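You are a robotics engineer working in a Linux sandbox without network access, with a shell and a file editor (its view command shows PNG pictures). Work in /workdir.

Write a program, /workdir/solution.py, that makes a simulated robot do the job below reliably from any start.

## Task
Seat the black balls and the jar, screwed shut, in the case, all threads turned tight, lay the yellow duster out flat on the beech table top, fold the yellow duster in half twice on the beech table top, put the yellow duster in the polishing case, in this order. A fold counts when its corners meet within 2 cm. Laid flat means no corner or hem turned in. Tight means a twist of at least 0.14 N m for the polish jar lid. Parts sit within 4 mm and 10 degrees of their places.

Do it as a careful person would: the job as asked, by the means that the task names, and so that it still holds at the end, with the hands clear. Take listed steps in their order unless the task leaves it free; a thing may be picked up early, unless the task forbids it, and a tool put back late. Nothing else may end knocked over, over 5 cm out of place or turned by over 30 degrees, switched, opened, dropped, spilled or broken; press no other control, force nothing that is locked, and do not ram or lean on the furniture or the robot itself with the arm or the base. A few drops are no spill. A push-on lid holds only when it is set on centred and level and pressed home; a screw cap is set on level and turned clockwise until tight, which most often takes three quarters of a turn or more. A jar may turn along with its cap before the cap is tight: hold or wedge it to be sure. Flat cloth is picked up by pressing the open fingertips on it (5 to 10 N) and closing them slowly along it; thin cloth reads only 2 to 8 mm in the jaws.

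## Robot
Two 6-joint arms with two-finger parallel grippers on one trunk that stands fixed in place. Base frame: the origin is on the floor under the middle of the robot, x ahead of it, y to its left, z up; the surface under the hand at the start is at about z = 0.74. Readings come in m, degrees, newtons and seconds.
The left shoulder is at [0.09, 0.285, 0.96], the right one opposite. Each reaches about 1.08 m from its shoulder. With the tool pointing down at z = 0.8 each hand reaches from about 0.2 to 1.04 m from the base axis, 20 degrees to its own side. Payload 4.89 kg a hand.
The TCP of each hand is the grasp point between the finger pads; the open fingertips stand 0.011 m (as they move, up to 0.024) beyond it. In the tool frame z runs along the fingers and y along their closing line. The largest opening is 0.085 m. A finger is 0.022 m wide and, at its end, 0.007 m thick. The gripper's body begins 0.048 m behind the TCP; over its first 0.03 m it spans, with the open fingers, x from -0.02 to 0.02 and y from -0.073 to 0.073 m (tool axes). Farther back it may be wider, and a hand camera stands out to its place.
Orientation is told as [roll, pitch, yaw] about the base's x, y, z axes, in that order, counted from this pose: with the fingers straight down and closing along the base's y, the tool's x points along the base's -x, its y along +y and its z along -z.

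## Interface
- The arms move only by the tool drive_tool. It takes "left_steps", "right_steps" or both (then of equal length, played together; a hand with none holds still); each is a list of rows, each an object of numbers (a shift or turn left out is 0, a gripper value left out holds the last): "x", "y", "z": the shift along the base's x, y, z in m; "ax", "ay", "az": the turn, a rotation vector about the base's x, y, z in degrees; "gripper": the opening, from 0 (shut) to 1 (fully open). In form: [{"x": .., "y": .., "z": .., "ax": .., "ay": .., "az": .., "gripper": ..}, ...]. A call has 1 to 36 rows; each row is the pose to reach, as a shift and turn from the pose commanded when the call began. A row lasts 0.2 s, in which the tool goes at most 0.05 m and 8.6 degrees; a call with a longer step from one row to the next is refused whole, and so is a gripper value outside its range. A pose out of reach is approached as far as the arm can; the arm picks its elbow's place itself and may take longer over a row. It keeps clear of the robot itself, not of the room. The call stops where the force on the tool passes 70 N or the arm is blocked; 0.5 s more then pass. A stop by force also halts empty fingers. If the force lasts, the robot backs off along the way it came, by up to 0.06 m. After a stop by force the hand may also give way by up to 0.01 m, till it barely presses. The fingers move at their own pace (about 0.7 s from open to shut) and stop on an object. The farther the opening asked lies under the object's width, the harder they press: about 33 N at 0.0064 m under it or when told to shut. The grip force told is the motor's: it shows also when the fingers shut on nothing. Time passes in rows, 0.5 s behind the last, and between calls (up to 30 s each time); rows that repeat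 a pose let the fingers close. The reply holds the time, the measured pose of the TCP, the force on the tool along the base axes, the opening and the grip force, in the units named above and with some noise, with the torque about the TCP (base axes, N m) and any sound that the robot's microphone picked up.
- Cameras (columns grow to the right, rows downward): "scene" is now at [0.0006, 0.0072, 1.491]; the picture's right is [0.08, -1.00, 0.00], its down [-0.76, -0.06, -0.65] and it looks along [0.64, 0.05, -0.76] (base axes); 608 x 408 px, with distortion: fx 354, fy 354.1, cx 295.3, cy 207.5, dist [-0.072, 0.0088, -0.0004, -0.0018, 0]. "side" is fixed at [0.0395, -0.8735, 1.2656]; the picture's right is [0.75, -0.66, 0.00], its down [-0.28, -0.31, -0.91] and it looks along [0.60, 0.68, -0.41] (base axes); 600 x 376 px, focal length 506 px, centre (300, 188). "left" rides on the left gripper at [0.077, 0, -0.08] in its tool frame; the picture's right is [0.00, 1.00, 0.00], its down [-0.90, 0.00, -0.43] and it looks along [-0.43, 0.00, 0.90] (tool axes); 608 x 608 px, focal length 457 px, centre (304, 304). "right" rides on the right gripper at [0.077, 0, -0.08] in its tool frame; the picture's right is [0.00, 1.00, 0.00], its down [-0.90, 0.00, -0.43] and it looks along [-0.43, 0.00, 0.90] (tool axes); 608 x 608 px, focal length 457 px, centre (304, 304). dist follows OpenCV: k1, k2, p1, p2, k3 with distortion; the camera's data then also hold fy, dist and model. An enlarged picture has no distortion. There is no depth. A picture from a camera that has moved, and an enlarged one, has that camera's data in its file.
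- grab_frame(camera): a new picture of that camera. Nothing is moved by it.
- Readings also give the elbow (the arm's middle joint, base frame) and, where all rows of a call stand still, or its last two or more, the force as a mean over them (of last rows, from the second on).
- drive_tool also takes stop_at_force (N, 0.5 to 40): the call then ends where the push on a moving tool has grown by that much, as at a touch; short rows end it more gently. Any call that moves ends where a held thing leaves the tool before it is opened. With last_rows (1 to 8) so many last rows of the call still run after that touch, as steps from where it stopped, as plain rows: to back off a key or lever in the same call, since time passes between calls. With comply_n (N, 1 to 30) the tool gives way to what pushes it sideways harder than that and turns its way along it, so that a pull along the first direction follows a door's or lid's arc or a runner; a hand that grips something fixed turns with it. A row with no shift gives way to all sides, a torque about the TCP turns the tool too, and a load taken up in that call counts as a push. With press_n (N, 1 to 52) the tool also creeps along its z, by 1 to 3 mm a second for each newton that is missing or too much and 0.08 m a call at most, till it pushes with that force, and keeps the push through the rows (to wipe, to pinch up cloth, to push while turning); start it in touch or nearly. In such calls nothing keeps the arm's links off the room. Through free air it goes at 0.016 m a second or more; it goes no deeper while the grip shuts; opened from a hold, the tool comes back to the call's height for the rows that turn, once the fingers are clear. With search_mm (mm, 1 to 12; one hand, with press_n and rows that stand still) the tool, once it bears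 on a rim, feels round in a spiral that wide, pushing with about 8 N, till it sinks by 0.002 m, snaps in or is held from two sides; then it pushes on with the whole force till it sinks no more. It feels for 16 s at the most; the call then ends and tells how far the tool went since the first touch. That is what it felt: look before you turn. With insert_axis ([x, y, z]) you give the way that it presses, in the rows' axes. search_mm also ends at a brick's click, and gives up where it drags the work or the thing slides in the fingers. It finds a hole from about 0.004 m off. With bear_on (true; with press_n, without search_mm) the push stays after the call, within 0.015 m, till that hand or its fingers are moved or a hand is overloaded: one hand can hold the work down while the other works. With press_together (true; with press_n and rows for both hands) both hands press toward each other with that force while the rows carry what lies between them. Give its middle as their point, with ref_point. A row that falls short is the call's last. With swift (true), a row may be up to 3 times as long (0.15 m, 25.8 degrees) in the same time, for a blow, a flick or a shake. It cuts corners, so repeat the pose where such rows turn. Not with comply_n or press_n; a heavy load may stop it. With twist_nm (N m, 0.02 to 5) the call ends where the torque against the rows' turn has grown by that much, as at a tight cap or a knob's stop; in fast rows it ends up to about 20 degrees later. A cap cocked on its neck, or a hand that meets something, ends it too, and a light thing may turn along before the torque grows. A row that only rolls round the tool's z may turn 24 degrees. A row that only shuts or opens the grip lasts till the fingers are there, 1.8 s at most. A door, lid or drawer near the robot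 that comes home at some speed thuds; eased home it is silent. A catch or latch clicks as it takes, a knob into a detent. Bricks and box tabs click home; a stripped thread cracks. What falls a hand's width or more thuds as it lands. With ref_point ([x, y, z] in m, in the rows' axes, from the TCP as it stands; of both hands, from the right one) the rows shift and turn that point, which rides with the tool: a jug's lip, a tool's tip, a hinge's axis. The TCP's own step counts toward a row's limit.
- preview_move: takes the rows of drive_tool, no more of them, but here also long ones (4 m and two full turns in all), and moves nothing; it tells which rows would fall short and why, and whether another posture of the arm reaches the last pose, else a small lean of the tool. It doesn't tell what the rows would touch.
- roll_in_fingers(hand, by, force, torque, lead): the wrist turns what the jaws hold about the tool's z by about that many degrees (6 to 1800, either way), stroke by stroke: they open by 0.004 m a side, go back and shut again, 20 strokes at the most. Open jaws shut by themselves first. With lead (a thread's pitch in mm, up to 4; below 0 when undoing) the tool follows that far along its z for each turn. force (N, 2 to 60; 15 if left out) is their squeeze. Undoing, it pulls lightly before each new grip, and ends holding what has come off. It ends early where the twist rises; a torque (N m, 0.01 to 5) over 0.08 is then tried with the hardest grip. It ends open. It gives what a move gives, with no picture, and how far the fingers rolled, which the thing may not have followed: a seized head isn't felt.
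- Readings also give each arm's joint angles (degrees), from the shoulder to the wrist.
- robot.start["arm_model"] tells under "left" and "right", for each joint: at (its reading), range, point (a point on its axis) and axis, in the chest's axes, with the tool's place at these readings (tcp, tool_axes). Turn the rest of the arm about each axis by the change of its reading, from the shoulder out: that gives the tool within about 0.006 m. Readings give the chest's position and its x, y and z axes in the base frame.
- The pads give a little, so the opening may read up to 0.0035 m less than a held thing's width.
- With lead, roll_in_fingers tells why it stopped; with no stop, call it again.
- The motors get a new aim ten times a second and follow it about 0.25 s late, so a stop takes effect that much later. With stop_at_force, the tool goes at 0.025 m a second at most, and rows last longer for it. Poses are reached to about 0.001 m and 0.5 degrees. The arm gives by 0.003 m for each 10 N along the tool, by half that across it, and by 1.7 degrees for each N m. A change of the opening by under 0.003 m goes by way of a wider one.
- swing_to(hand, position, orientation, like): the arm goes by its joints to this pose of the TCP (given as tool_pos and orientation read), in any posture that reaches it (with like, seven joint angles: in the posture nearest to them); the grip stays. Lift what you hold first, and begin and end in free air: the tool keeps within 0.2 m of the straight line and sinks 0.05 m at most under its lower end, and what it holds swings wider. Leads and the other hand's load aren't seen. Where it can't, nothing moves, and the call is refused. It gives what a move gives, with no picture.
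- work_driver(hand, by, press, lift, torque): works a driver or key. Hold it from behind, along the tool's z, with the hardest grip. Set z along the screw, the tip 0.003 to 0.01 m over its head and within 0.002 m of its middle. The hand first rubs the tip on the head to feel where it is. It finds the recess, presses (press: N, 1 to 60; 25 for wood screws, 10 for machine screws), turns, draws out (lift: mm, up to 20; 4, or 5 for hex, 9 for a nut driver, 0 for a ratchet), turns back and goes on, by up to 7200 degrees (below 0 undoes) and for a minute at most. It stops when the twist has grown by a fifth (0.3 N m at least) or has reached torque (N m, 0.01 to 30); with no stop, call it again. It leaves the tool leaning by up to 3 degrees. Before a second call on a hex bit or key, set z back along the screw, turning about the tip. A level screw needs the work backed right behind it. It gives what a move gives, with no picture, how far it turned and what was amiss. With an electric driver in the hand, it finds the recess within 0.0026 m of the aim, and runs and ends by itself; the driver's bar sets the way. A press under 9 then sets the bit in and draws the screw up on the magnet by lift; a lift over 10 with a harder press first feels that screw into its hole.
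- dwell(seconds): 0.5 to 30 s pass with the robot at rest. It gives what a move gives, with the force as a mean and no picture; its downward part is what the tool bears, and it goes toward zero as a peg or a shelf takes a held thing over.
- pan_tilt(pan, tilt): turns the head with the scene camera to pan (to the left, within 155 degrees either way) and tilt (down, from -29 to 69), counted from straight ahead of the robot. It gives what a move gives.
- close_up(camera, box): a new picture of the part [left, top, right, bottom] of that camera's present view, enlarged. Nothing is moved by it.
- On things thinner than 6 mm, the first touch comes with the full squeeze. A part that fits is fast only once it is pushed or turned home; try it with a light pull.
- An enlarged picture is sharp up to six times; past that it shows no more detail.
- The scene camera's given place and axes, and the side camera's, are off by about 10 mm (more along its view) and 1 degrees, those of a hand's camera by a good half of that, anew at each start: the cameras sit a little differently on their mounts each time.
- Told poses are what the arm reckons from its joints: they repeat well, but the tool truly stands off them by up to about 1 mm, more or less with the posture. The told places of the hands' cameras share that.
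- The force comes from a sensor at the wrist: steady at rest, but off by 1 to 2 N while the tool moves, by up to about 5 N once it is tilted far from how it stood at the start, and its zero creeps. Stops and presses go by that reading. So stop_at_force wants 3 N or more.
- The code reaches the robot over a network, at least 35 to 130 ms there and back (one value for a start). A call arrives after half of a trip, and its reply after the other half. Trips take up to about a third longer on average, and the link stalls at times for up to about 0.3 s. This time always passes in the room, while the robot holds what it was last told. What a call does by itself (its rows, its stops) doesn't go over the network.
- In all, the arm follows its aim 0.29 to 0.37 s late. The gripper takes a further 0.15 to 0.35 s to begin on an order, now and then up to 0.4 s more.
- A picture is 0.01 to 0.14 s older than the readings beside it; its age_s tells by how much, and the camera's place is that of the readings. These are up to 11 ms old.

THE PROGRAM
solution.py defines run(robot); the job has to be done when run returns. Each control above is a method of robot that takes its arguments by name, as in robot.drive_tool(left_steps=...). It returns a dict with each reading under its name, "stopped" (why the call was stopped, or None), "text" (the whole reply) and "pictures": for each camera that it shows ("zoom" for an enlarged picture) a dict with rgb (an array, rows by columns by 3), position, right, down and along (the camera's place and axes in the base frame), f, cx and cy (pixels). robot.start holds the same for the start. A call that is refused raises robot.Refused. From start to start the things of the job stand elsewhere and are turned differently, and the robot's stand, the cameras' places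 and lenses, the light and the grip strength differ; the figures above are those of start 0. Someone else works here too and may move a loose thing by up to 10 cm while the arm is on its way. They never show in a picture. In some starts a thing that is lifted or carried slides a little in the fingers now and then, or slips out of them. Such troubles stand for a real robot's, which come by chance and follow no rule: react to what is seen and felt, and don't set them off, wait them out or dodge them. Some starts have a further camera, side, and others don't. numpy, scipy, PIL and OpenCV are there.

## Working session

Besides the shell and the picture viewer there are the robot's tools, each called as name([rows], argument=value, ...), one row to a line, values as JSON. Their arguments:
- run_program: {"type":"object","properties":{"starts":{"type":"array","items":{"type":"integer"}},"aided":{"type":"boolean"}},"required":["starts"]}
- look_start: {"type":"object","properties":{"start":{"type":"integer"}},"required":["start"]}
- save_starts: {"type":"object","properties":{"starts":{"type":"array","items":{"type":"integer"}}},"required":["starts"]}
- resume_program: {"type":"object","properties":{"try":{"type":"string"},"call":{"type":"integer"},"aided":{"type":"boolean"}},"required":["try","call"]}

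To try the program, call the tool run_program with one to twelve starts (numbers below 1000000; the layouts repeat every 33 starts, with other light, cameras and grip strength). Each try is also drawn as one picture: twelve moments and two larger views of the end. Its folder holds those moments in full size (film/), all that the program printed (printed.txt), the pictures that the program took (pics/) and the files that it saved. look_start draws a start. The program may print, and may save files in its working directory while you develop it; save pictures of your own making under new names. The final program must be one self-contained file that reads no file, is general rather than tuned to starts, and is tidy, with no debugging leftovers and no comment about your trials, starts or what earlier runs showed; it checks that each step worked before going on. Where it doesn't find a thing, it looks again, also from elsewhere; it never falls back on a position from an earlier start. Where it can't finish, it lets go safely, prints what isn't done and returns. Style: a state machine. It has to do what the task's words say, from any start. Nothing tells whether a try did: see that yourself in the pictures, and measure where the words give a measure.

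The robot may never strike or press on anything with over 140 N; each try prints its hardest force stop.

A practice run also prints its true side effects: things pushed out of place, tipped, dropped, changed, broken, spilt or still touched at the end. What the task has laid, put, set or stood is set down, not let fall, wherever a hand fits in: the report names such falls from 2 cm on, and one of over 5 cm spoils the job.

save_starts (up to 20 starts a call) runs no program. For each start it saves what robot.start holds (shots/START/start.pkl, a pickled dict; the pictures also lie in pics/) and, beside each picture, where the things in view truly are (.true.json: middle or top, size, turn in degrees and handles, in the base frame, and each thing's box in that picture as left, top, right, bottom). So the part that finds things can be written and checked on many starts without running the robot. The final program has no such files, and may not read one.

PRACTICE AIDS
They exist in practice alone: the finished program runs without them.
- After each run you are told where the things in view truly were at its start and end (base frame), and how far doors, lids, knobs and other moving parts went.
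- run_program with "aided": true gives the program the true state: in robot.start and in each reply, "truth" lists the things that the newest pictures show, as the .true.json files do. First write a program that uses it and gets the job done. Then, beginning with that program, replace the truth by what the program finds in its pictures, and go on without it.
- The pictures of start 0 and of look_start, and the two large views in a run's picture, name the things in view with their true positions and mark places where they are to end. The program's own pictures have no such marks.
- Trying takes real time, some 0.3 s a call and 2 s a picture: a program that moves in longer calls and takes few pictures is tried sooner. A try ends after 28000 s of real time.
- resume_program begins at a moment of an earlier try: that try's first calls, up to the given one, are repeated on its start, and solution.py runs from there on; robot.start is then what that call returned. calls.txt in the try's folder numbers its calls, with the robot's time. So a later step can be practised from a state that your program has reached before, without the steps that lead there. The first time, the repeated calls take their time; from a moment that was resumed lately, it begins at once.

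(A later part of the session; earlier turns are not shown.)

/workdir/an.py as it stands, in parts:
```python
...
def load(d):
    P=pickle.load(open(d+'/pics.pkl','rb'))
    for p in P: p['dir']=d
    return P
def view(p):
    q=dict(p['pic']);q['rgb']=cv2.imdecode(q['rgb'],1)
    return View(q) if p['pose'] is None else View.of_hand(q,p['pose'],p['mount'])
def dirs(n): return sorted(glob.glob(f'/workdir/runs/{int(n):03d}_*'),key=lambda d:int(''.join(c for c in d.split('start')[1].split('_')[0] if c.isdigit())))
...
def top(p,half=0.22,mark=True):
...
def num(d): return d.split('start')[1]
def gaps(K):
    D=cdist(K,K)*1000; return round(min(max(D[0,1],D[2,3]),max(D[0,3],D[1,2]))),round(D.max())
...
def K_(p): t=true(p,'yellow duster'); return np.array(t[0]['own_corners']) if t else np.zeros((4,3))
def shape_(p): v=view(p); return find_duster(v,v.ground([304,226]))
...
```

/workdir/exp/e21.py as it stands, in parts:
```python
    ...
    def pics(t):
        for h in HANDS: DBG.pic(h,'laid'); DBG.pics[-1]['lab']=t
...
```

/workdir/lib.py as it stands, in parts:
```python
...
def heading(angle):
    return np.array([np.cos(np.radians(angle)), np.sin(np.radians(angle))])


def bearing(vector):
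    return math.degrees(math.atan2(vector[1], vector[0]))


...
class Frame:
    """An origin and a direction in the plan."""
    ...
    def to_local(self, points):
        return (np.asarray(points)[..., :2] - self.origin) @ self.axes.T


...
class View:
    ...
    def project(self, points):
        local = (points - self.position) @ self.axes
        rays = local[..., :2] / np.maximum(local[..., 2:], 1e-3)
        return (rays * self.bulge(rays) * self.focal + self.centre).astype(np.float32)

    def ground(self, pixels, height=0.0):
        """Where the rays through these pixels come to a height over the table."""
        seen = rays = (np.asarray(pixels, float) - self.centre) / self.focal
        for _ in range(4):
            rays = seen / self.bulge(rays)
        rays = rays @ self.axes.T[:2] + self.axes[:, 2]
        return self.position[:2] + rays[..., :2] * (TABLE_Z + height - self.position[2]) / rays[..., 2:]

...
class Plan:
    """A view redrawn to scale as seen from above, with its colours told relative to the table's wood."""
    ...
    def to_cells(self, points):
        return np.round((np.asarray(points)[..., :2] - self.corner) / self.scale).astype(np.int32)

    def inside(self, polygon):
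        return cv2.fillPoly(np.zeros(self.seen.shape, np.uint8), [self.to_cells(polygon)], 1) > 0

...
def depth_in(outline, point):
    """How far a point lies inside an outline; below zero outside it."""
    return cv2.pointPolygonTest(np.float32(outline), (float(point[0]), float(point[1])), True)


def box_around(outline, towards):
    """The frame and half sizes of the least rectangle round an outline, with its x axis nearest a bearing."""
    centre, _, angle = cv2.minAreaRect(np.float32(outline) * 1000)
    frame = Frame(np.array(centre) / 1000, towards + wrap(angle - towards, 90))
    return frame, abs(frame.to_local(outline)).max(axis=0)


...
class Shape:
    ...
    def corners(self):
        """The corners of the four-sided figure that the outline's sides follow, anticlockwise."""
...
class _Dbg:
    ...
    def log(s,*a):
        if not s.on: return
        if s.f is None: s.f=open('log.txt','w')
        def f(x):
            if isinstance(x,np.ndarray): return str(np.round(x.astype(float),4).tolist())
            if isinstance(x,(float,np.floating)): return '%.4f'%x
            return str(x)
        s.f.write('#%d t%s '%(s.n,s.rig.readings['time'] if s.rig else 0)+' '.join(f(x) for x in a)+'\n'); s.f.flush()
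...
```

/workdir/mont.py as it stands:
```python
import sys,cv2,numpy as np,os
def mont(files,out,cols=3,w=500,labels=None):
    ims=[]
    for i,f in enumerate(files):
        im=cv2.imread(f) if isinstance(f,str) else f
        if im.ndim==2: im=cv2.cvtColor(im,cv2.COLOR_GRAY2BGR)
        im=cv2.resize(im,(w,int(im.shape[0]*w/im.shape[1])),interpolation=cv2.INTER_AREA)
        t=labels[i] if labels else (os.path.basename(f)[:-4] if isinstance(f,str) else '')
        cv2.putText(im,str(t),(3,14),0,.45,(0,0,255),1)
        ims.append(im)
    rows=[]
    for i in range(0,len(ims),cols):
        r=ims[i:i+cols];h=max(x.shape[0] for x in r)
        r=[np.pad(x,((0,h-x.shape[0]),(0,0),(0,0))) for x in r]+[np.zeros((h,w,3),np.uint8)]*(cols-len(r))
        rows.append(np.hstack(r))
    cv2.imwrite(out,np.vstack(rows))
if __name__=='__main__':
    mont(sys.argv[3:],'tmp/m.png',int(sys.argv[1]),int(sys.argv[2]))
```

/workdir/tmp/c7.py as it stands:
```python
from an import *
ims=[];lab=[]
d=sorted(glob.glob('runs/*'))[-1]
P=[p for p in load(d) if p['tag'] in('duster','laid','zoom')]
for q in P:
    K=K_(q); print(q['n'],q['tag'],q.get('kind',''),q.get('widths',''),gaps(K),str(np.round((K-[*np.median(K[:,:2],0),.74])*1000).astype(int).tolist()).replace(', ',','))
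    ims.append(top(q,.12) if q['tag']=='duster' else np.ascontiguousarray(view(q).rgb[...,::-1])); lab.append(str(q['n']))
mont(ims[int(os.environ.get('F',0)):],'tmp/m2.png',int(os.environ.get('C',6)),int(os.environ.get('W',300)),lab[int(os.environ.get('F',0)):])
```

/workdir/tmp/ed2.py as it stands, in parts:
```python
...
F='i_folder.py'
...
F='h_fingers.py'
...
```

resume_program(try="036_start78", call=259, aided=true)

```text
start 78: the program ran to its end; ended at 802 s after 127 calls; force stops 0; side effects: none; picture: runs/046_start78/film.png
truly, at the start (base frame, m): polish jar middle [0.708, -0.464, 0.763], turned -115.0 degrees; black ball middle [0.599, -0.207, 0.746], turned -95.0 degrees; black ball middle [0.578, -0.326, 0.751], turned -79.0 degrees; polish jar lid middle [0.672, -0.104, 0.746], turned -151.0 degrees; yellow duster middle [0.776, 0.351, 0.762], its own corners [[0.786, 0.357, 0.74], [0.767, 0.25, 0.742], [0.723, 0.362, 0.765], [0.825, 0.466, 0.741]], 23% lying open; beech table top top [0.793, 0.03, 0.74], turned 90.0 degrees; polishing case top [0.729, -0.285, 0.745], turned -90.0 degrees; ball rest middle [0.571, -0.306, 0.744], turned 23.0 degrees; polishing case middle [0.763, -0.285, 0.75], turned -90.0 degrees
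truly, at the end (base frame, m): polish jar middle [0.856, -0.285, 0.767], turned -92.0 degrees; black ball middle [0.599, -0.207, 0.746], turned -95.0 degrees; black ball middle [0.578, -0.326, 0.751], turned -79.0 degrees; polish jar lid middle [0.856, -0.285, 0.788], turned 105.0 degrees; yellow duster middle [0.731, 0.139, 0.743], its own corners [[0.803, 0.212, 0.741], [0.799, 0.204, 0.754], [0.798, 0.213, 0.749], [0.802, 0.21, 0.742]], 25% lying open; beech table top top [0.793, 0.03, 0.74], turned 90.0 degrees; polishing case top [0.73, -0.285, 0.745], turned -90.0 degrees; ball rest middle [0.571, -0.306, 0.744], turned 23.0 degrees; polishing case middle [0.764, -0.285, 0.75], turned -90.0 degrees
```

```bash
cd /workdir; F=1 python3 - < tmp/c7.py
```

```text
3 duster   (10, 16) [[2,3,1],[-2,-4,15],[-5,4,10],[2,-3,2]]
12 duster ('diag', 0.055, 0.08) [[0.0039], [0.0039], [0.0039], [0.0039]] (9, 16) [[2,3,1],[-2,-4,15],[-5,3,10],[2,-3,2]]
19 laid   (12, 16) [[4,3,1],[-8,-4,9],[-3,6,6],[3,-3,2]]
22 zoom   (13, 18) [[3,3,1],[-7,-5,13],[-2,4,5],[3,-3,2]]
24 zoom   (13, 19) [[4,3,1],[-8,-6,12],[-3,4,5],[3,-3,2]]
25 laid   (13, 19) [[4,3,1],[-8,-6,12],[-3,4,5],[3,-3,2]]
33 duster   (9, 16) [[3,3,1],[-3,-5,14],[-3,3,10],[3,-3,2]]
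42 duster ('diag', 0.05, 0.07) [[0.0064], [0.0039], [0.0039], [0.0039]] (9, 15) [[3,2,1],[-3,-5,13],[-3,3,10],[3,-2,2]]
49 laid   (11, 15) [[4,2,1],[-5,-7,9],[-3,3,6],[2,-3,2]]
51 zoom   (12, 13) [[3,2,1],[-3,-6,10],[-2,4,4],[2,-2,2]]
53 zoom   (12, 14) [[4,2,1],[-4,-6,10],[-3,4,4],[3,-2,2]]
54 laid   (12, 14) [[4,2,1],[-4,-6,10],[-3,4,4],[3,-2,2]]
62 duster   (9, 15) [[1,2,1],[-2,-6,13],[-4,2,9],[1,-2,2]]
71 duster ('diag', 0.055, 0.08) [[0.0073], [0.0067], [0.0067], [0.0073]] (10, 16) [[3,2,1],[-1,-6,14],[-3,2,9],[2,-2,2]]
78 laid   (12, 14) [[5,2,1],[-3,-7,9],[-3,4,5],[2,-2,2]]
80 zoom   (11, 11) [[3,2,1],[-2,-6,8],[-3,5,3],[1,-2,2]]
82 zoom   (12, 12) [[4,2,1],[-1,-6,8],[-2,5,4],[2,-2,2]]
83 laid   (12, 12) [[4,2,1],[-1,-6,8],[-2,5,4],[2,-2,2]]
91 duster   (11, 15) [[3,2,1],[-1,-8,12],[-3,3,8],[1,-2,2]]
100 duster ('diag', 0.05, 0.07) [[0.0073], [0.0067], [0.0067], [0.0067]] (11, 16) [[2,2,1],[-1,-8,14],[-3,3,9],[1,-2,2]]
107 laid   (10, 13) [[4,2,1],[-2,-7,9],[-3,3,6],[2,-2,2]]
109 zoom   (12, 13) [[3,2,1],[-1,-6,10],[-4,5,3],[1,-2,2]]
111 zoom   (12, 13) [[3,2,1],[-2,-7,10],[-4,4,4],[1,-2,2]]
112 laid   (12, 13) [[3,2,1],[-2,-7,10],[-4,4,4],[1,-2,2]]
120 duster   (10, 14) [[3,1,1],[-1,-7,12],[-3,2,8],[2,-2,2]]
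```

View /workdir/tmp/m2.png

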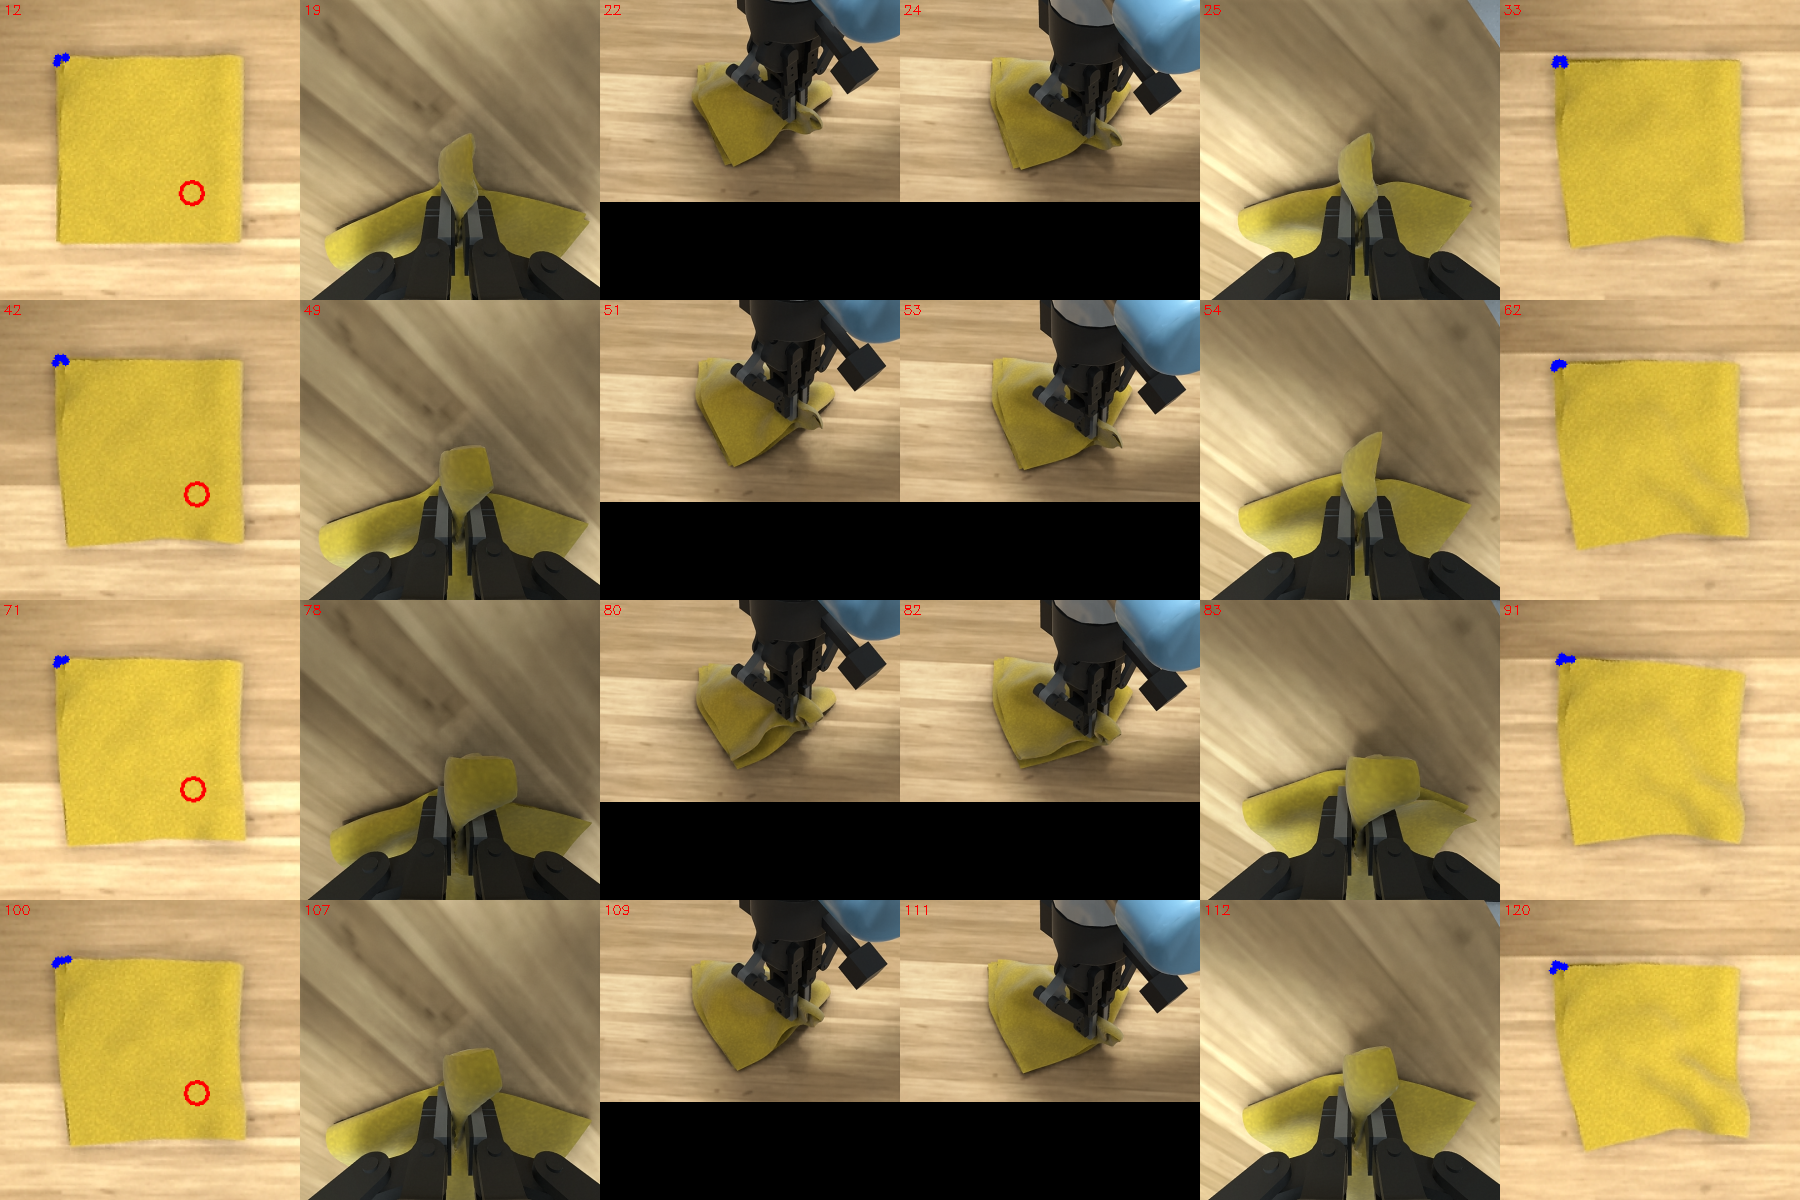

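```bash
cd /workdir && cat > tmp/g1.py <<'E'
from an import *
R=[]
for n in (43,44,45,46):
  for d in dirs(n):
    if not os.path.exists(d+'/pics.pkl'): continue
    last=None
    for p in load(d):
        if p['tag']=='duster' and p['folds'] and p['truth']:
            s=shape_(p); K=K_(p); v=view(p)
            if not K.any() or not .85<s.cover*2**p['folds']<1.25: continue
            k=v.ground(v.project(K),.002); dep=max(depth_in(s.outline,x) for x in k)
            R.append((p['folds'],dep,gaps(K)[p['folds']-1],num(d),p))
pickle.dump(R,open('tmp/folded.pkl','wb'))
for f in (1,2): print(f,sorted([(round(r[1]*1000),r[2],r[3]) for r in R if r[0]==f])[::-1])
E
python3 - < tmp/g1.py
cat > tmp/g2.py <<'E'
from an import *
R=pickle.load(open('tmp/folded.pkl','rb'))
def lines(img,scale):
    r=int(.012/scale); y,x=np.mgrid[-r:r+1,-r:r+1]*scale*1000; out=[]
    for a in range(0,180,15):
        u,w=x*heading(a)[0]+y*heading(a)[1],-x*heading(a)[1]+y*heading(a)[0]
        g=np.exp(-u**2/50-w**2/(2*1.2**2)); k=g*(w**2/1.44-1); k-=g*k.sum()/g.sum(); k/=k[k>0].sum()
        out.append(abs(cv2.filter2D(img,-1,k.astype('f4'))))
    return np.max(out,0)
ims=[];lab=[]
sel=[];seen=set()
for r in sorted(R,key=lambda r:-r[1]):
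    key=(r[0],r[3],round(r[1]*300))
    if key not in seen and r[0]==int(os.environ['F']): seen.add(key); sel.append(r)
for f,dep,g,nm,p in sel[:30]:
    v=view(p); s=shape_(p); pl=Plan(v,s.centre,.11 if f==2 else .16,.0007,.002)
    L=np.log(pl.rgb[...,:2].astype('f4').sum(-1)+16); e=lines(L,pl.scale)
    ins=ndimage.distance_transform_edt(pl.inside(s.outline))*pl.scale
    im=pl.rgb[...,::-1].copy(); E=cv2.cvtColor(np.clip(e*(ins>.004)*4000,0,255).astype('u1'),cv2.COLOR_GRAY2BGR)
    for k in K_(p): cv2.circle(E,tuple(map(int,pl.to_cells(v.ground(v.project(k),.002)))),2,(0,0,255),-1)
    ims+=[im,E]; lab+=[f'{nm} {dep*1000:.0f} {g}','%.0f/%.1f'%(1000*e[ins>.012].max(),1000*np.median(e[ins>.012]))]
mont(ims,'tmp/m.png',10,195,lab)
E
F=2 python3 - < tmp/g2.py
```

```text
1 [(6, 23, '102'), (6, 19, '122'), (6, 10, '116'), (6, 9, '116'), (5, 9, '137'), (4, 22, '102'), (3, 20, '161'), (3, 20, '137'), (3, 19, '137'), (3, 16, '112'), (3, 14, '124'), (2, 41, '137'), (2, 37, '105'), (2, 36, '122'), (2, 16, '112'), (2, 14, '124'), (2, 12, '152'), (2, 9, '152'), (2, 8, '152'), (1, 18, '105'), (1, 18, '105'), (1, 15, '135'), (1, 12, '152'), (1, 7, '127'), (1, 7, '107'), (1, 6, '142'), (1, 6, '127'), (1, 4, '119'), (0, 41, '137'), (0, 21, '161'), (0, 19, '139'), (0, 19, '139'), (0, 19, '133'), (0, 9, '119'), (0, 8, '147'), (0, 8, '107'), (0, 7, '100'), (0, 6, '147'), (0, 6, '142'), (0, 6, '100'), (0, 5, '144'), (0, 5, '144'), (-1, 29, '137'), (-1, 21, '135'), (-1, 19, '133'), (-1, 2, '156'), (-2, 19, '105'), (-2, 11, '119'), (-2, 3, '156')]
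2 [(54, 112, '139'), (53, 119, '139'), (53, 112, '139'), (18, 37, '105'), (16, 31, '105'), (15, 32, '105'), (14, 26, '142'), (9, 27, '78'), (8, 26, '78'), (8, 18, '102'), (7, 31, '100'), (7, 28, '78'), (7, 26, '78'), (7, 21, '137'), (6, 27, '78'), (6, 16, '112'), (4, 14, '161'), (4, 14, '112'), (4, 13, '152'), (4, 12, '116'), (4, 10, '147'), (4, 10, '135'), (4, 9, '135'), (3, 20, '122'), (3, 18, '124'), (3, 18, '122'), (3, 18, '102'), (3, 17, '156'), (3, 17, '137'), (3, 17, '122'), (3, 16, '78'), (3, 15, '78'), (3, 15, '152'), (3, 14, '152'), (3, 14, '107'), (3, 12, '152'), (3, 11, '147'), (3, 6, '147'), (2, 41, '137'), (2, 33, '133'), (2, 23, '137'), (2, 16, '137'), (2, 16, '116'), (2, 15, '112'), (2, 15, '107'), (2, 14, '78'), (2, 14, '112'), (2, 14, '107'), (2, 12, '116'), (2, 11, '144'), (2, 11, '127'), (1, 23, '135'), (1, 22, '133'), (1, 21, '142'), (1, 21, '133'), (1, 19, '137'), (1, 19, '102'), (1, 17, '161'), (1, 16, '78'), (1, 16, '78'), (1, 16, '78'), (1, 16, '78'), (1, 16, '78'), (1, 16, '78'), (1, 15, '78'), (1, 15, '78'), (1, 15, '124'), (1, 13, '152'), (1, 13, '152'), (1, 13, '127'), (1, 13, '127'), (1, 11, '144'), (1, 8, '100'), (0, 47, '137'), (0, 34, '144'), (0, 20, '142'), (0, 14, '124'), (0, 14, '124'), (0, 13, '156'), (0, 13, '156'), (0, 13, '156'), (0, 12, '161'), (0, 8, '100')]
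```

View /workdir/tmp/m.png

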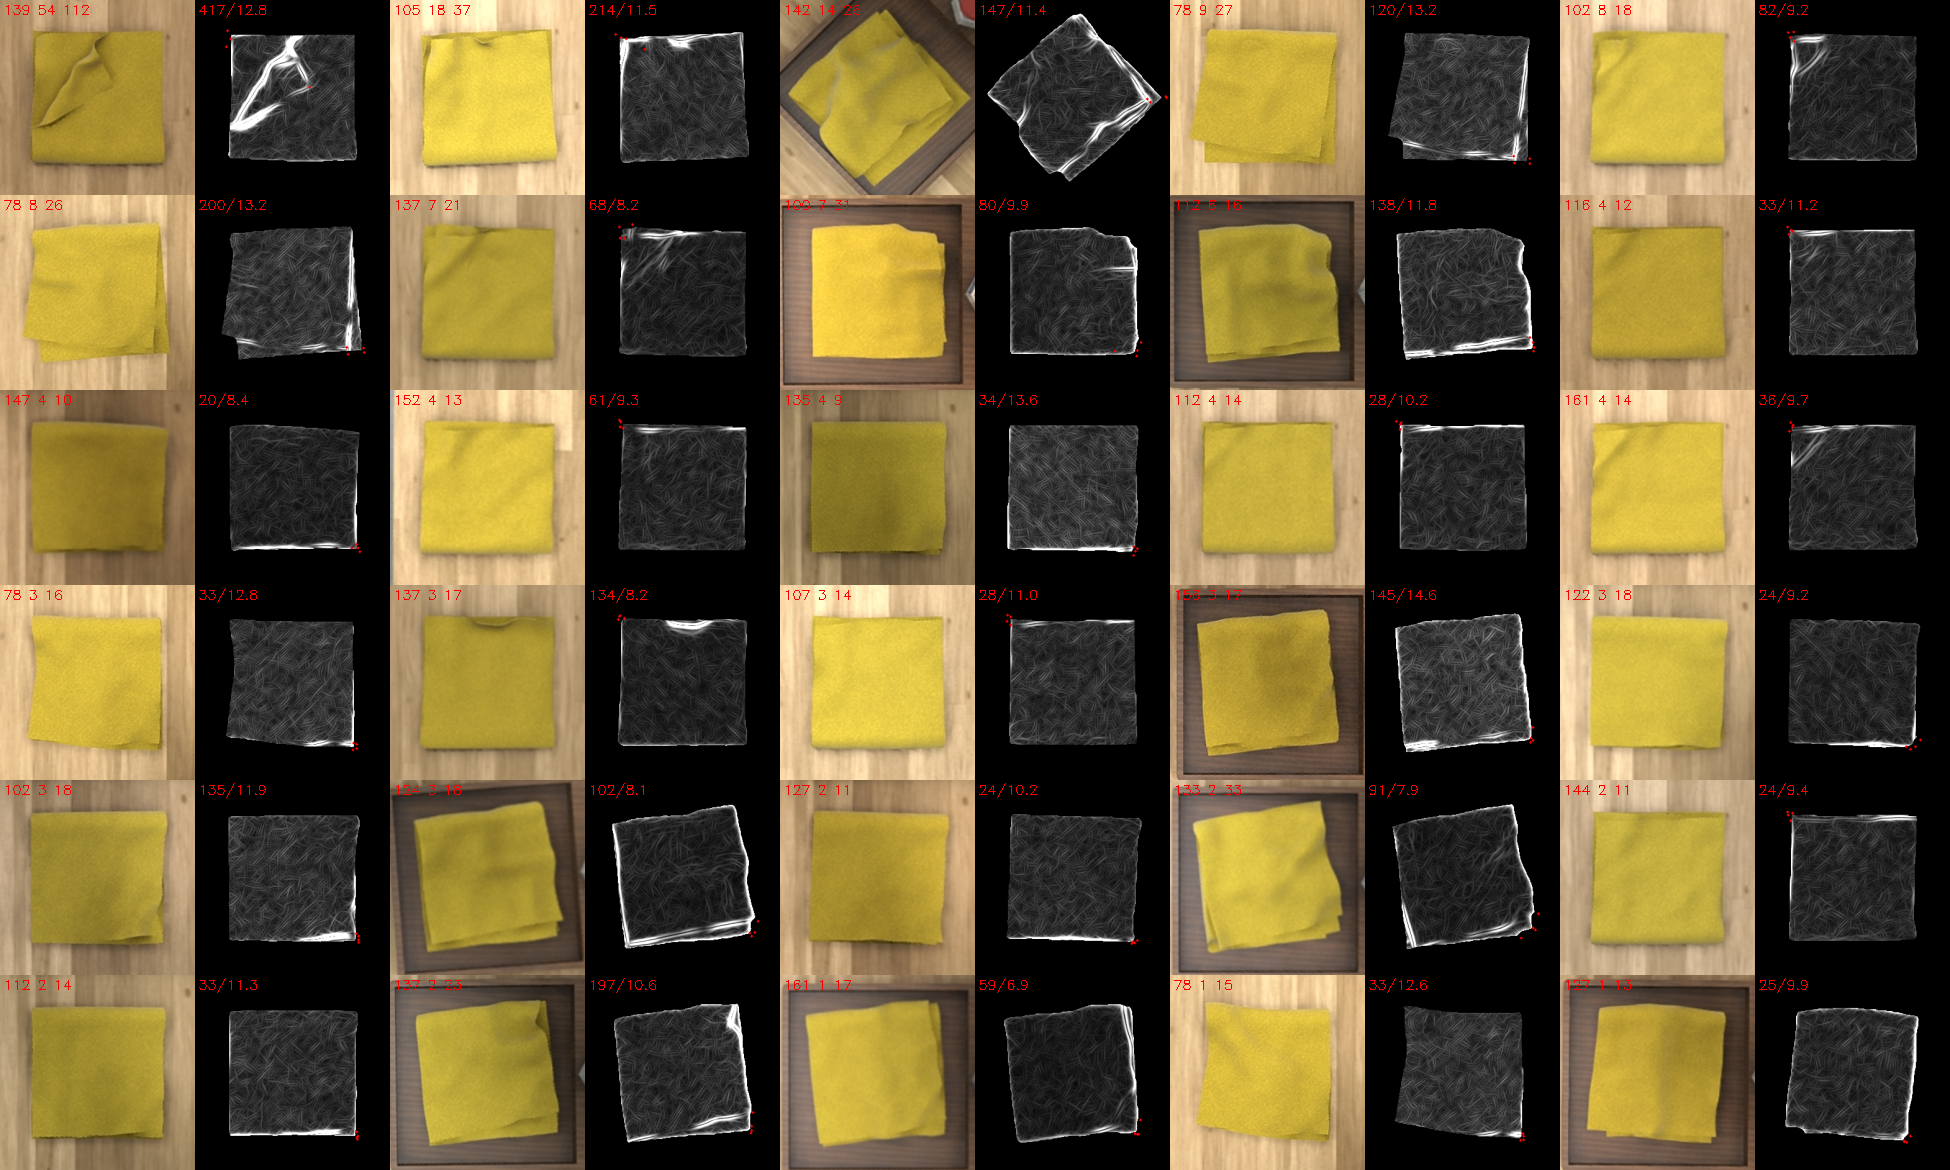

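```bash
cd /workdir && cat > tmp/g3.py <<'E'
from an import *
R=pickle.load(open('tmp/folded.pkl','rb'))
def lines(img):
    y,x=np.mgrid[-10:11,-10:11]; out=[]
    for a in range(0,180,15):
        u,w=np.moveaxis(Frame((0,0),a).to_local(np.dstack([x,y])),-1,0)
        g=np.exp(-u**2/50-w**2/3); k=g*(w**2-(g*w**2).sum()/g.sum()); k/=k[k>0].sum()
        out.append(cv2.filter2D(img,-1,k.astype('f4')))
    return np.max(out,0)
ims=[];lab=[];rows=[]
for f,dep,g,nm,p in R:
    if f!=int(os.environ['F']): continue
    v=view(p); s=shape_(p); pl=s.plan; K=K_(p); g2=gaps(K[:,:2])[f-1]
    e=lines(np.log(pl.rgb[...,:2].astype('f4').sum(-1)+16)); C=s.corners()
    ins=ndimage.distance_transform_edt(pl.inside(s.outline)); q=ndimage.distance_transform_edt(pl.inside(C))
    oc=C[np.unique(cdist(K[:,:2],C).argmin(1))] if g<60 else C
    near=cdist(pl.points.reshape(-1,2),oc).min(1).reshape(e.shape)
    sides=np.sort(np.linalg.norm(C-np.roll(C,1,0),axis=1))*1000; box,half=box_around(s.outline,0)
    D=[int((q*((e>t)&(ins>3)&(near<r))).max()) for r in(.05,1) for t in (.04,.06)]
    rows.append((g2,g,nm,p['n'],D,[round(-1000*depth_in(s.outline,c)) for c in oc],sides.round().astype(int).tolist(),np.sort(half*2000).round().astype(int).tolist(),'S'*bool(K[:,2].min()>.744),p))
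rows.sort(key=lambda r:-r[0])
for r in rows: print(*r[:-1])
if os.environ['F']=='1':
    seen=set()
    for r in rows:
        if (r[2],r[0]//6) in seen or K_(r[-1])[:,2].min()<.738: continue
        seen.add((r[2],r[0]//6)); ims.append(top(r[-1],.17)); lab.append(f'{r[2]} #{r[3]} {r[0]} {r[1]}')
    mont(ims[:18],'tmp/m.png',6,320,lab[:18])
E
F=2 python3 - < tmp/g3.py | head -60; F=1 python3 - < tmp/g3.py | head -32
```

```text
119 119 139 404 [21, 19, 48, 45] [2, 2, 3, 3] [145, 147, 148, 152] [149, 153] 
112 112 139 391 [27, 26, 69, 57] [3, 2, 0, 0] [144, 146, 150, 150] [149, 152] 
110 112 139 444 [27, 26, 58, 47] [9, 2, 6, 8] [141, 145, 151, 153] [151, 151] S
47 47 137 305 [32, 32, 51, 49] [9] [148, 150, 151, 158] [153, 164] S
41 41 137 482 [14, 13, 16, 15] [8] [138, 153, 154, 157] [155, 159] 
37 37 105 476 [11, 11, 19, 18] [1] [144, 147, 148, 150] [148, 152] 
33 33 133 376 [18, 14, 18, 14] [10] [142, 148, 154, 156] [155, 157] S
33 34 144 430 [28, 6, 28, 25] [6] [146, 148, 153, 156] [154, 162] S
32 32 105 507 [17, 17, 17, 17] [3] [145, 145, 149, 152] [151, 152] S
31 31 100 314 [8, 6, 20, 10] [7] [143, 148, 150, 150] [151, 151] S
31 31 105 489 [8, 8, 11, 10] [2] [145, 147, 147, 151] [148, 152] 
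24 26 142 391 [20, 20, 27, 27] [3] [142, 147, 148, 160] [150, 160] S
24 26 78 91 [19, 19, 24, 19] [6] [137, 143, 149, 162] [150, 166] 
23 23 135 336 [15, 14, 15, 14] [11] [146, 149, 149, 151] [152, 156] S
23 23 137 640 [20, 20, 20, 20] [5] [147, 148, 150, 152] [152, 154] S
23 26 78 33 [17, 17, 22, 21] [2] [142, 145, 150, 160] [151, 163] 
23 27 78 42 [17, 17, 20, 19] [2] [145, 146, 149, 161] [150, 164] 
23 28 78 62 [18, 18, 18, 18] [4] [141, 146, 146, 163] [148, 165] 
23 27 78 71 [17, 17, 17, 17] [5] [144, 146, 147, 164] [149, 165] 
22 22 133 354 [7, 7, 7, 7] [6] [143, 147, 148, 149] [150, 152] 
21 21 133 341 [6, 5, 6, 5] [5] [144, 145, 148, 153] [149, 152] 
21 21 137 605 [13, 11, 13, 11] [4] [146, 147, 147, 150] [150, 152] 
20 20 122 377 [4, 3, 4, 3] [6] [147, 148, 148, 150] [150, 152] 
19 19 137 618 [13, 12, 13, 12] [4] [146, 148, 149, 150] [150, 153] 
18 18 124 405 [19, 19, 19, 19] [9] [148, 150, 155, 156] [156, 157] S
17 18 122 390 [7, 6, 7, 6] [6] [146, 148, 149, 150] [149, 153] 
17 21 142 351 [11, 11, 16, 14] [3] [146, 148, 148, 148] [150, 151] 
17 17 156 568 [13, 13, 13, 13] [3] [148, 149, 150, 152] [152, 152] S
17 17 161 391 [9, 8, 12, 12] [3] [145, 146, 151, 152] [151, 155] S
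16 16 112 305 [16, 15, 16, 15] [4] [139, 146, 153, 155] [150, 154] S
16 16 116 368 [15, 15, 15, 15] [3] [143, 145, 151, 153] [152, 153] S
16 20 142 363 [8, 8, 19, 12] [3] [145, 148, 149, 150] [151, 152] 
15 19 102 372 [11, 10, 11, 10] [3] [146, 148, 149, 152] [151, 152] S
14 18 102 341 [33, 10, 33, 10] [3] [146, 147, 149, 150] [149, 152] 
14 15 107 263 [12, 11, 12, 11] [1] [147, 148, 149, 153] [152, 154] S
14 17 122 408 [7, 6, 7, 6] [6] [146, 146, 148, 150] [149, 150] S
13 18 102 354 [11, 11, 11, 11] [2] [147, 147, 150, 152] [149, 154] 
13 14 107 229 [8, 0, 8, 4] [-1] [145, 146, 147, 151] [148, 151] 
13 14 107 242 [8, 7, 8, 7] [0] [146, 147, 148, 151] [148, 151] 
13 15 124 357 [12, 11, 12, 11] [3] [146, 146, 149, 150] [149, 150] 
13 15 152 345 [10, 9, 10, 9] [5] [141, 146, 149, 158] [150, 157] S
13 13 152 604 [11, 4, 11, 8] [5] [142, 144, 152, 153] [150, 152] S
13 13 156 504 [10, 9, 10, 9] [3] [145, 146, 147, 151] [148, 152] 
13 13 156 540 [8, 8, 8, 8] [3] [147, 147, 148, 150] [148, 154] 
12 15 112 275 [9, 9, 9, 9] [1] [147, 148, 149, 149] [149, 152] 
12 14 124 369 [9, 9, 9, 9] [6] [146, 148, 149, 153] [152, 152] 
12 14 124 381 [12, 11, 12, 11] [5] [145, 148, 149, 153] [152, 153] 
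12 13 156 516 [10, 8, 10, 8] [3] [147, 147, 148, 150] [148, 155] 
11 14 112 263 [7, 6, 7, 6] [0] [145, 146, 148, 151] [148, 150] 
11 14 112 287 [7, 7, 7, 7] [1] [147, 147, 149, 150] [148, 151] 
11 11 144 389 [4, 4, 8, 7] [1] [147, 147, 147, 148] [148, 151] 
11 11 147 310 [6, 0, 6, 4] [0] [140, 146, 149, 150] [147, 151] 
11 13 152 569 [11, 11, 11, 11] [2] [146, 146, 149, 149] [149, 150] 
11 12 152 582 [12, 12, 12, 12] [2] [146, 147, 149, 153] [150, 154] 
11 14 161 356 [7, 6, 7, 6] [1] [144, 146, 147, 150] [148, 152] 
11 12 161 369 [9, 8, 9, 8] [2] [145, 147, 148, 150] [149, 151] 
10 10 135 295 [0, 0, 0, 0] [3] [147, 147, 147, 149] [148, 151] 
10 10 147 323 [7, 7, 7, 7] [0] [139, 148, 149, 153] [148, 154] 
10 16 78 3 [10, 7, 10, 7] [3] [146, 148, 148, 150] [149, 151] 
10 16 78 3 [9, 7, 9, 7] [3] [146, 148, 148, 150] [149, 151] 
41 41 137 454 [28, 15, 32, 30] [3, 8] [142, 150, 299, 304] [153, 313] 
40 41 137 470 [28, 0, 28, 14] [10, 10] [147, 148, 277, 287] [154, 293] 
20 20 137 577 [6, 5, 6, 5] [6, 4] [147, 147, 294, 303] [150, 304] 
19 19 137 593 [11, 0, 11, 0] [8, 4] [145, 146, 282, 295] [148, 296] 
19 19 139 364 [10, 9, 16, 15] [5, 2] [146, 148, 295, 299] [150, 301] 
19 19 139 379 [22, 11, 22, 15] [5, 1] [144, 149, 290, 295] [150, 297] 
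17 19 133 314 [16, 0, 16, 15] [3, 7] [145, 148, 293, 296] [151, 298] 
17 19 133 329 [17, 15, 17, 15] [4, 7] [145, 148, 284, 291] [151, 292] 
16 18 105 332 [14, 10, 14, 10] [2, 11] [145, 147, 295, 304] [151, 307] 
16 19 122 356 [11, 8, 11, 8] [5, 11] [146, 148, 295, 300] [150, 300] 
15 36 122 365 [8, 7, 8, 7] [10, 10] [145, 149, 286, 297] [150, 295] 
14 23 102 329 [15, 15, 15, 15] [10, 2] [146, 147, 288, 289] [150, 291] 
14 19 105 347 [16, 7, 16, 7] [10, 10] [144, 147, 273, 287] [149, 291] 
13 22 102 313 [15, 14, 15, 14] [4, 2] [147, 148, 295, 296] [150, 298] 
13 29 137 258 [9, 8, 9, 8] [12, 4] [147, 148, 289, 293] [151, 296] 
11 18 105 449 [10, 9, 10, 9] [6, 4] [147, 147, 294, 295] [151, 296] 
11 37 105 464 [11, 10, 18, 10] [10, 1] [145, 148, 278, 291] [148, 295] 
11 12 152 547 [0, 0, 0, 0] [4, 3] [148, 148, 295, 297] [152, 298] 
11 21 161 329 [7, 7, 7, 7] [6, 4] [147, 147, 293, 294] [151, 296] 
10 16 112 236 [8, 0, 8, 0] [2, 1] [147, 147, 294, 295] [151, 298] 
10 10 116 310 [6, 6, 6, 6] [2, 2] [148, 148, 294, 296] [151, 298] 
10 14 124 345 [9, 7, 9, 7] [6, 2] [145, 147, 284, 284] [151, 287] 
10 15 135 267 [9, 0, 9, 5] [5, 5] [147, 148, 293, 298] [151, 299] 
10 12 152 557 [0, 0, 4, 0] [6, 3] [146, 148, 288, 290] [151, 294] 
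10 20 161 344 [6, 0, 6, 0] [9, 3] [144, 148, 286, 289] [150, 292] 
9 16 112 251 [8, 8, 8, 8] [2, 0] [145, 147, 282, 288] [149, 291] 
9 9 116 325 [6, 5, 6, 5] [4, 0] [146, 148, 290, 292] [149, 296] 
9 14 124 335 [9, 8, 9, 8] [7, 4] [147, 148, 294, 297] [152, 300] 
9 9 137 242 [7, 0, 7, 6] [4, 5] [147, 149, 294, 298] [152, 300] 
9 9 152 282 [3, 0, 9, 0] [3, 3] [148, 148, 294, 297] [151, 298] 
8 8 107 217 [0, 0, 0, 0] [7, 0] [144, 148, 282, 284] [150, 287] 
8 8 152 292 [5, 5, 11, 5] [4, 3] [146, 148, 288, 294] [150, 296] 
```

View /workdir/tmp/m.png

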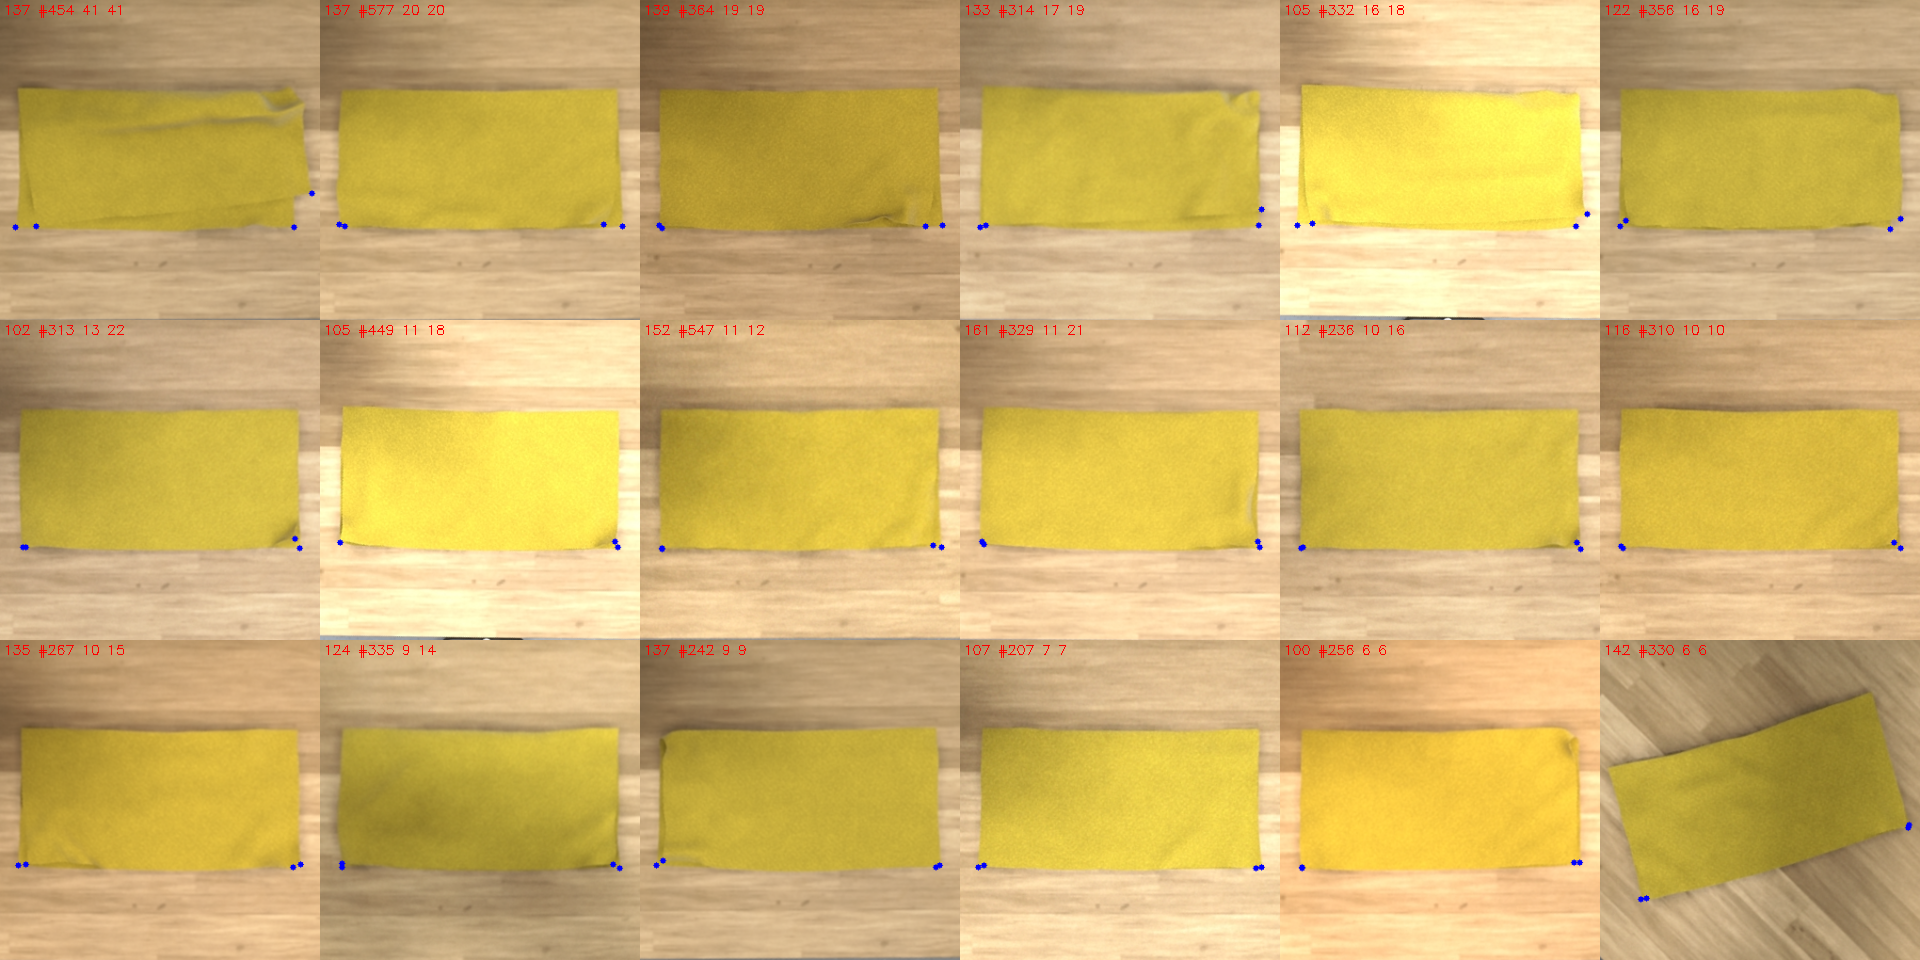

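```bash
cd /workdir && cat > tmp/g4.py <<'E'
from an import *
ims=[];lab=[]
for n in (43,44):
  for d in dirs(n):
    if not os.path.exists(d+'/pics.pkl'): continue
    P=[p for p in load(d) if p['tag']=='duster']
    for i,p in enumerate(P[:-1]):
        if p.get('op')=='fold1' and 'setback' not in p:
            A,B=K_(p),K_(P[i+1]); a,b=sorted(np.array(p['picks']),key=lambda q:-q[1]); F=Frame((a+b)/2,bearing(a-b)-90); L=F.to_local(A)
            o=[int(np.argmax(L@s)) for s in((1,1),(-1,1),(1,-1),(-1,-1))]; L=L[o]*1000; B=B[o]; A=A[o]
            G=Frame(B[:,:2].mean(0),bearing(B[:2].mean(0)-B[2:].mean(0))-90); M=G.to_local(B)*1000
            r=lambda x:np.round(x).astype(int).tolist()
            print(num(d),'ops',sum(q.get('op') in('pair','single') for q in P[:i]),'ang',r(F.angle),'pickerr',r([L[:2,0].mean(),L[2:,0].mean()]),'lat0',r([L[0,1]-L[1,1],L[2,1]-L[3,1]]),'len',r([L[0,0]-L[1,0],L[2,0]-L[3,0]]),'z0',r((A[:,2]-.741)*1000),'| dx',r([M[0,0]-M[1,0],M[2,0]-M[3,0]]),'lat',r([M[0,1]-M[1,1],M[2,1]-M[3,1]]),'z',r((B[:,2]-.741)*1000),gaps(K_(P[i+1]))[0],r(np.array(p['widths'][0])*1e4),'%.1f'%p['cost'])
            ims.append((gaps(K_(P[i+1]))[0],top(p,.18),num(d)))
ims.sort(key=lambda x:-x[0]); mont([x[1] for x in ims],'tmp/m.png',8,245,[f'{x[2]} {x[0]}' for x in ims])
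E
python3 - < tmp/g4.py
```

```text
100 ops 4 ang 1 pickerr [-1, -2] lat0 [5, -7] len [292, 287] z0 [0, 1, 0, 0] | dx [-2, 0] lat [1, -6] z [0, 3, 0, 1] 6 [19, 26] 0.4
102 ops 5 ang 1 pickerr [1, -1] lat0 [-11, -13] len [293, 278] z0 [0, 0, 5, 15] | dx [0, -9] lat [-3, -10] z [0, 0, 0, 18] 22 [19, 19] 0.8
105 ops 7 ang 0 pickerr [-2, 1] lat0 [15, 9] len [294, 284] z0 [0, 0, 2, 3] | dx [-2, -13] lat [16, 9] z [0, 2, 2, 10] 18 [19, 19] 0.3
105 ops 10 ang -3 pickerr [-1, 2] lat0 [5, -8] len [281, 286] z0 [2, 16, 1, 15] | dx [-1, -7] lat [4, -8] z [0, 17, 1, 16] 18 [27, 27] 0.4
107 ops 2 ang 2 pickerr [-1, 0] lat0 [-7, -11] len [290, 294] z0 [0, 0, 0, 0] | dx [2, 1] lat [-6, -7] z [0, 0, 0, 2] 7 [19, 19] 0.8
112 ops 3 ang -3 pickerr [1, 2] lat0 [-6, -7] len [293, 292] z0 [1, 0, 1, 12] | dx [1, -6] lat [-2, -8] z [0, 2, 0, 13] 16 [19, 24] 1.5
116 ops 3 ang -1 pickerr [1, 1] lat0 [-6, -7] len [290, 289] z0 [0, 1, 0, 0] | dx [-2, -6] lat [-1, -8] z [0, 6, 2, 3] 10 [20, 20] 0.3
119 ops 4 ang -6 pickerr [-1, 3] lat0 [0, 5] len [291, 293] z0 [2, 0, 0, 5] | dx [1, -2] lat [1, -4] z [0, 0, 0, 8] 9 [20, 20] 1.8
119 ops 7 ang 3 pickerr [-2, -2] lat0 [5, 4] len [275, 289] z0 [0, -1, 1, 3] | dx [-3, 1] lat [3, 3] z [1, 2, 1, 3] 4 [29, 29] 1.7
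122 ops 7 ang 4 pickerr [2, 4] lat0 [6, 14] len [286, 294] z0 [3, 13, 1, 0] | dx [-7, -11] lat [10, 11] z [0, 14, 0, 0] 19 [20, 20] 0.7
124 ops 4 ang 4 pickerr [1, 1] lat0 [-8, -5] len [292, 290] z0 [1, 0, 3, 7] | dx [-4, -3] lat [0, -9] z [0, 0, 0, 10] 14 [20, 20] 1.5
127 ops 3 ang 3 pickerr [0, -1] lat0 [-1, 0] len [295, 277] z0 [1, 0, 2, 0] | dx [-2, -5] lat [0, -2] z [0, 1, 0, 2] 6 [21, 21] 0.9
133 ops 5 ang 0 pickerr [0, 1] lat0 [-3, -1] len [297, 281] z0 [2, 0, 3, 6] | dx [-2, -17] lat [6, 1] z [0, 2, 0, 9] 19 [20, 20] 0.4
135 ops 3 ang -5 pickerr [-3, 3] lat0 [15, 11] len [284, 291] z0 [2, 6, 0, 8] | dx [-1, -3] lat [10, 3] z [0, 9, 0, 14] 15 [20, 20] 0.9
137 ops 2 ang 0 pickerr [0, 0] lat0 [5, 3] len [285, 295] z0 [1, 0, 0, 0] | dx [-5, -2] lat [7, 4] z [0, 1, 0, 0] 9 [25, 25] 0.7
137 ops 7 ang 3 pickerr [0, 2] lat0 [7, 12] len [295, 291] z0 [0, 0, 0, 1] | dx [0, -35] lat [22, 21] z [0, 1, 5, 4] 41 [20, 20] 0.8
137 ops 10 ang 4 pickerr [3, -1] lat0 [-13, -20] len [290, 288] z0 [0, 0, 0, 0] | dx [-2, -2] lat [-6, -20] z [0, 0, 0, 1] 20 [20, 20] 0.9
139 ops 8 ang 2 pickerr [1, -3] lat0 [-3, -18] len [291, 291] z0 [0, 8, 0, 0] | dx [-4, 1] lat [-1, -19] z [0, 8, 0, 2] 19 [19, 19] 0.4
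142 ops 5 ang 17 pickerr [-1, -2] lat0 [-5, -11] len [286, 291] z0 [5, 0, 3, 1] | dx [1, 2] lat [6, -3] z [0, 0, 0, 3] 6 [15, 19] 3.6
144 ops 7 ang 2 pickerr [0, 0] lat0 [-1, -7] len [295, 291] z0 [0, 1, 0, 0] | dx [-1, -2] lat [-1, -5] z [0, 5, 0, 1] 5 [25, 21] 0.5
147 ops 3 ang 1 pickerr [2, -1] lat0 [-5, -6] len [293, 293] z0 [0, 2, 0, 0] | dx [-3, -1] lat [0, -4] z [0, 5, 0, 1] 6 [20, 20] 0.3
152 ops 4 ang 1 pickerr [1, 0] lat0 [0, -6] len [296, 293] z0 [0, 4, 0, 2] | dx [-1, -3] lat [-1, -8] z [0, 7, 0, 3] 9 [20, 20] 1.6
152 ops 11 ang 0 pickerr [-1, 1] lat0 [2, -10] len [291, 294] z0 [1, 1, 0, 5] | dx [1, -2] lat [1, -11] z [0, 4, 0, 5] 12 [20, 20] 1.6
156 ops 8 ang 2 pickerr [2, -1] lat0 [-6, -1] len [296, 283] z0 [0, 0, 4, 0] | dx [-2, 0] lat [0, -1] z [0, 0, 0, 1] 2 [19, 19] 1.5
161 ops 5 ang 2 pickerr [2, 5] lat0 [-6, -7] len [291, 288] z0 [0, 0, 0, 16] | dx [-3, -7] lat [-2, -8] z [0, 0, 0, 18] 21 [20, 20] 0.5
```

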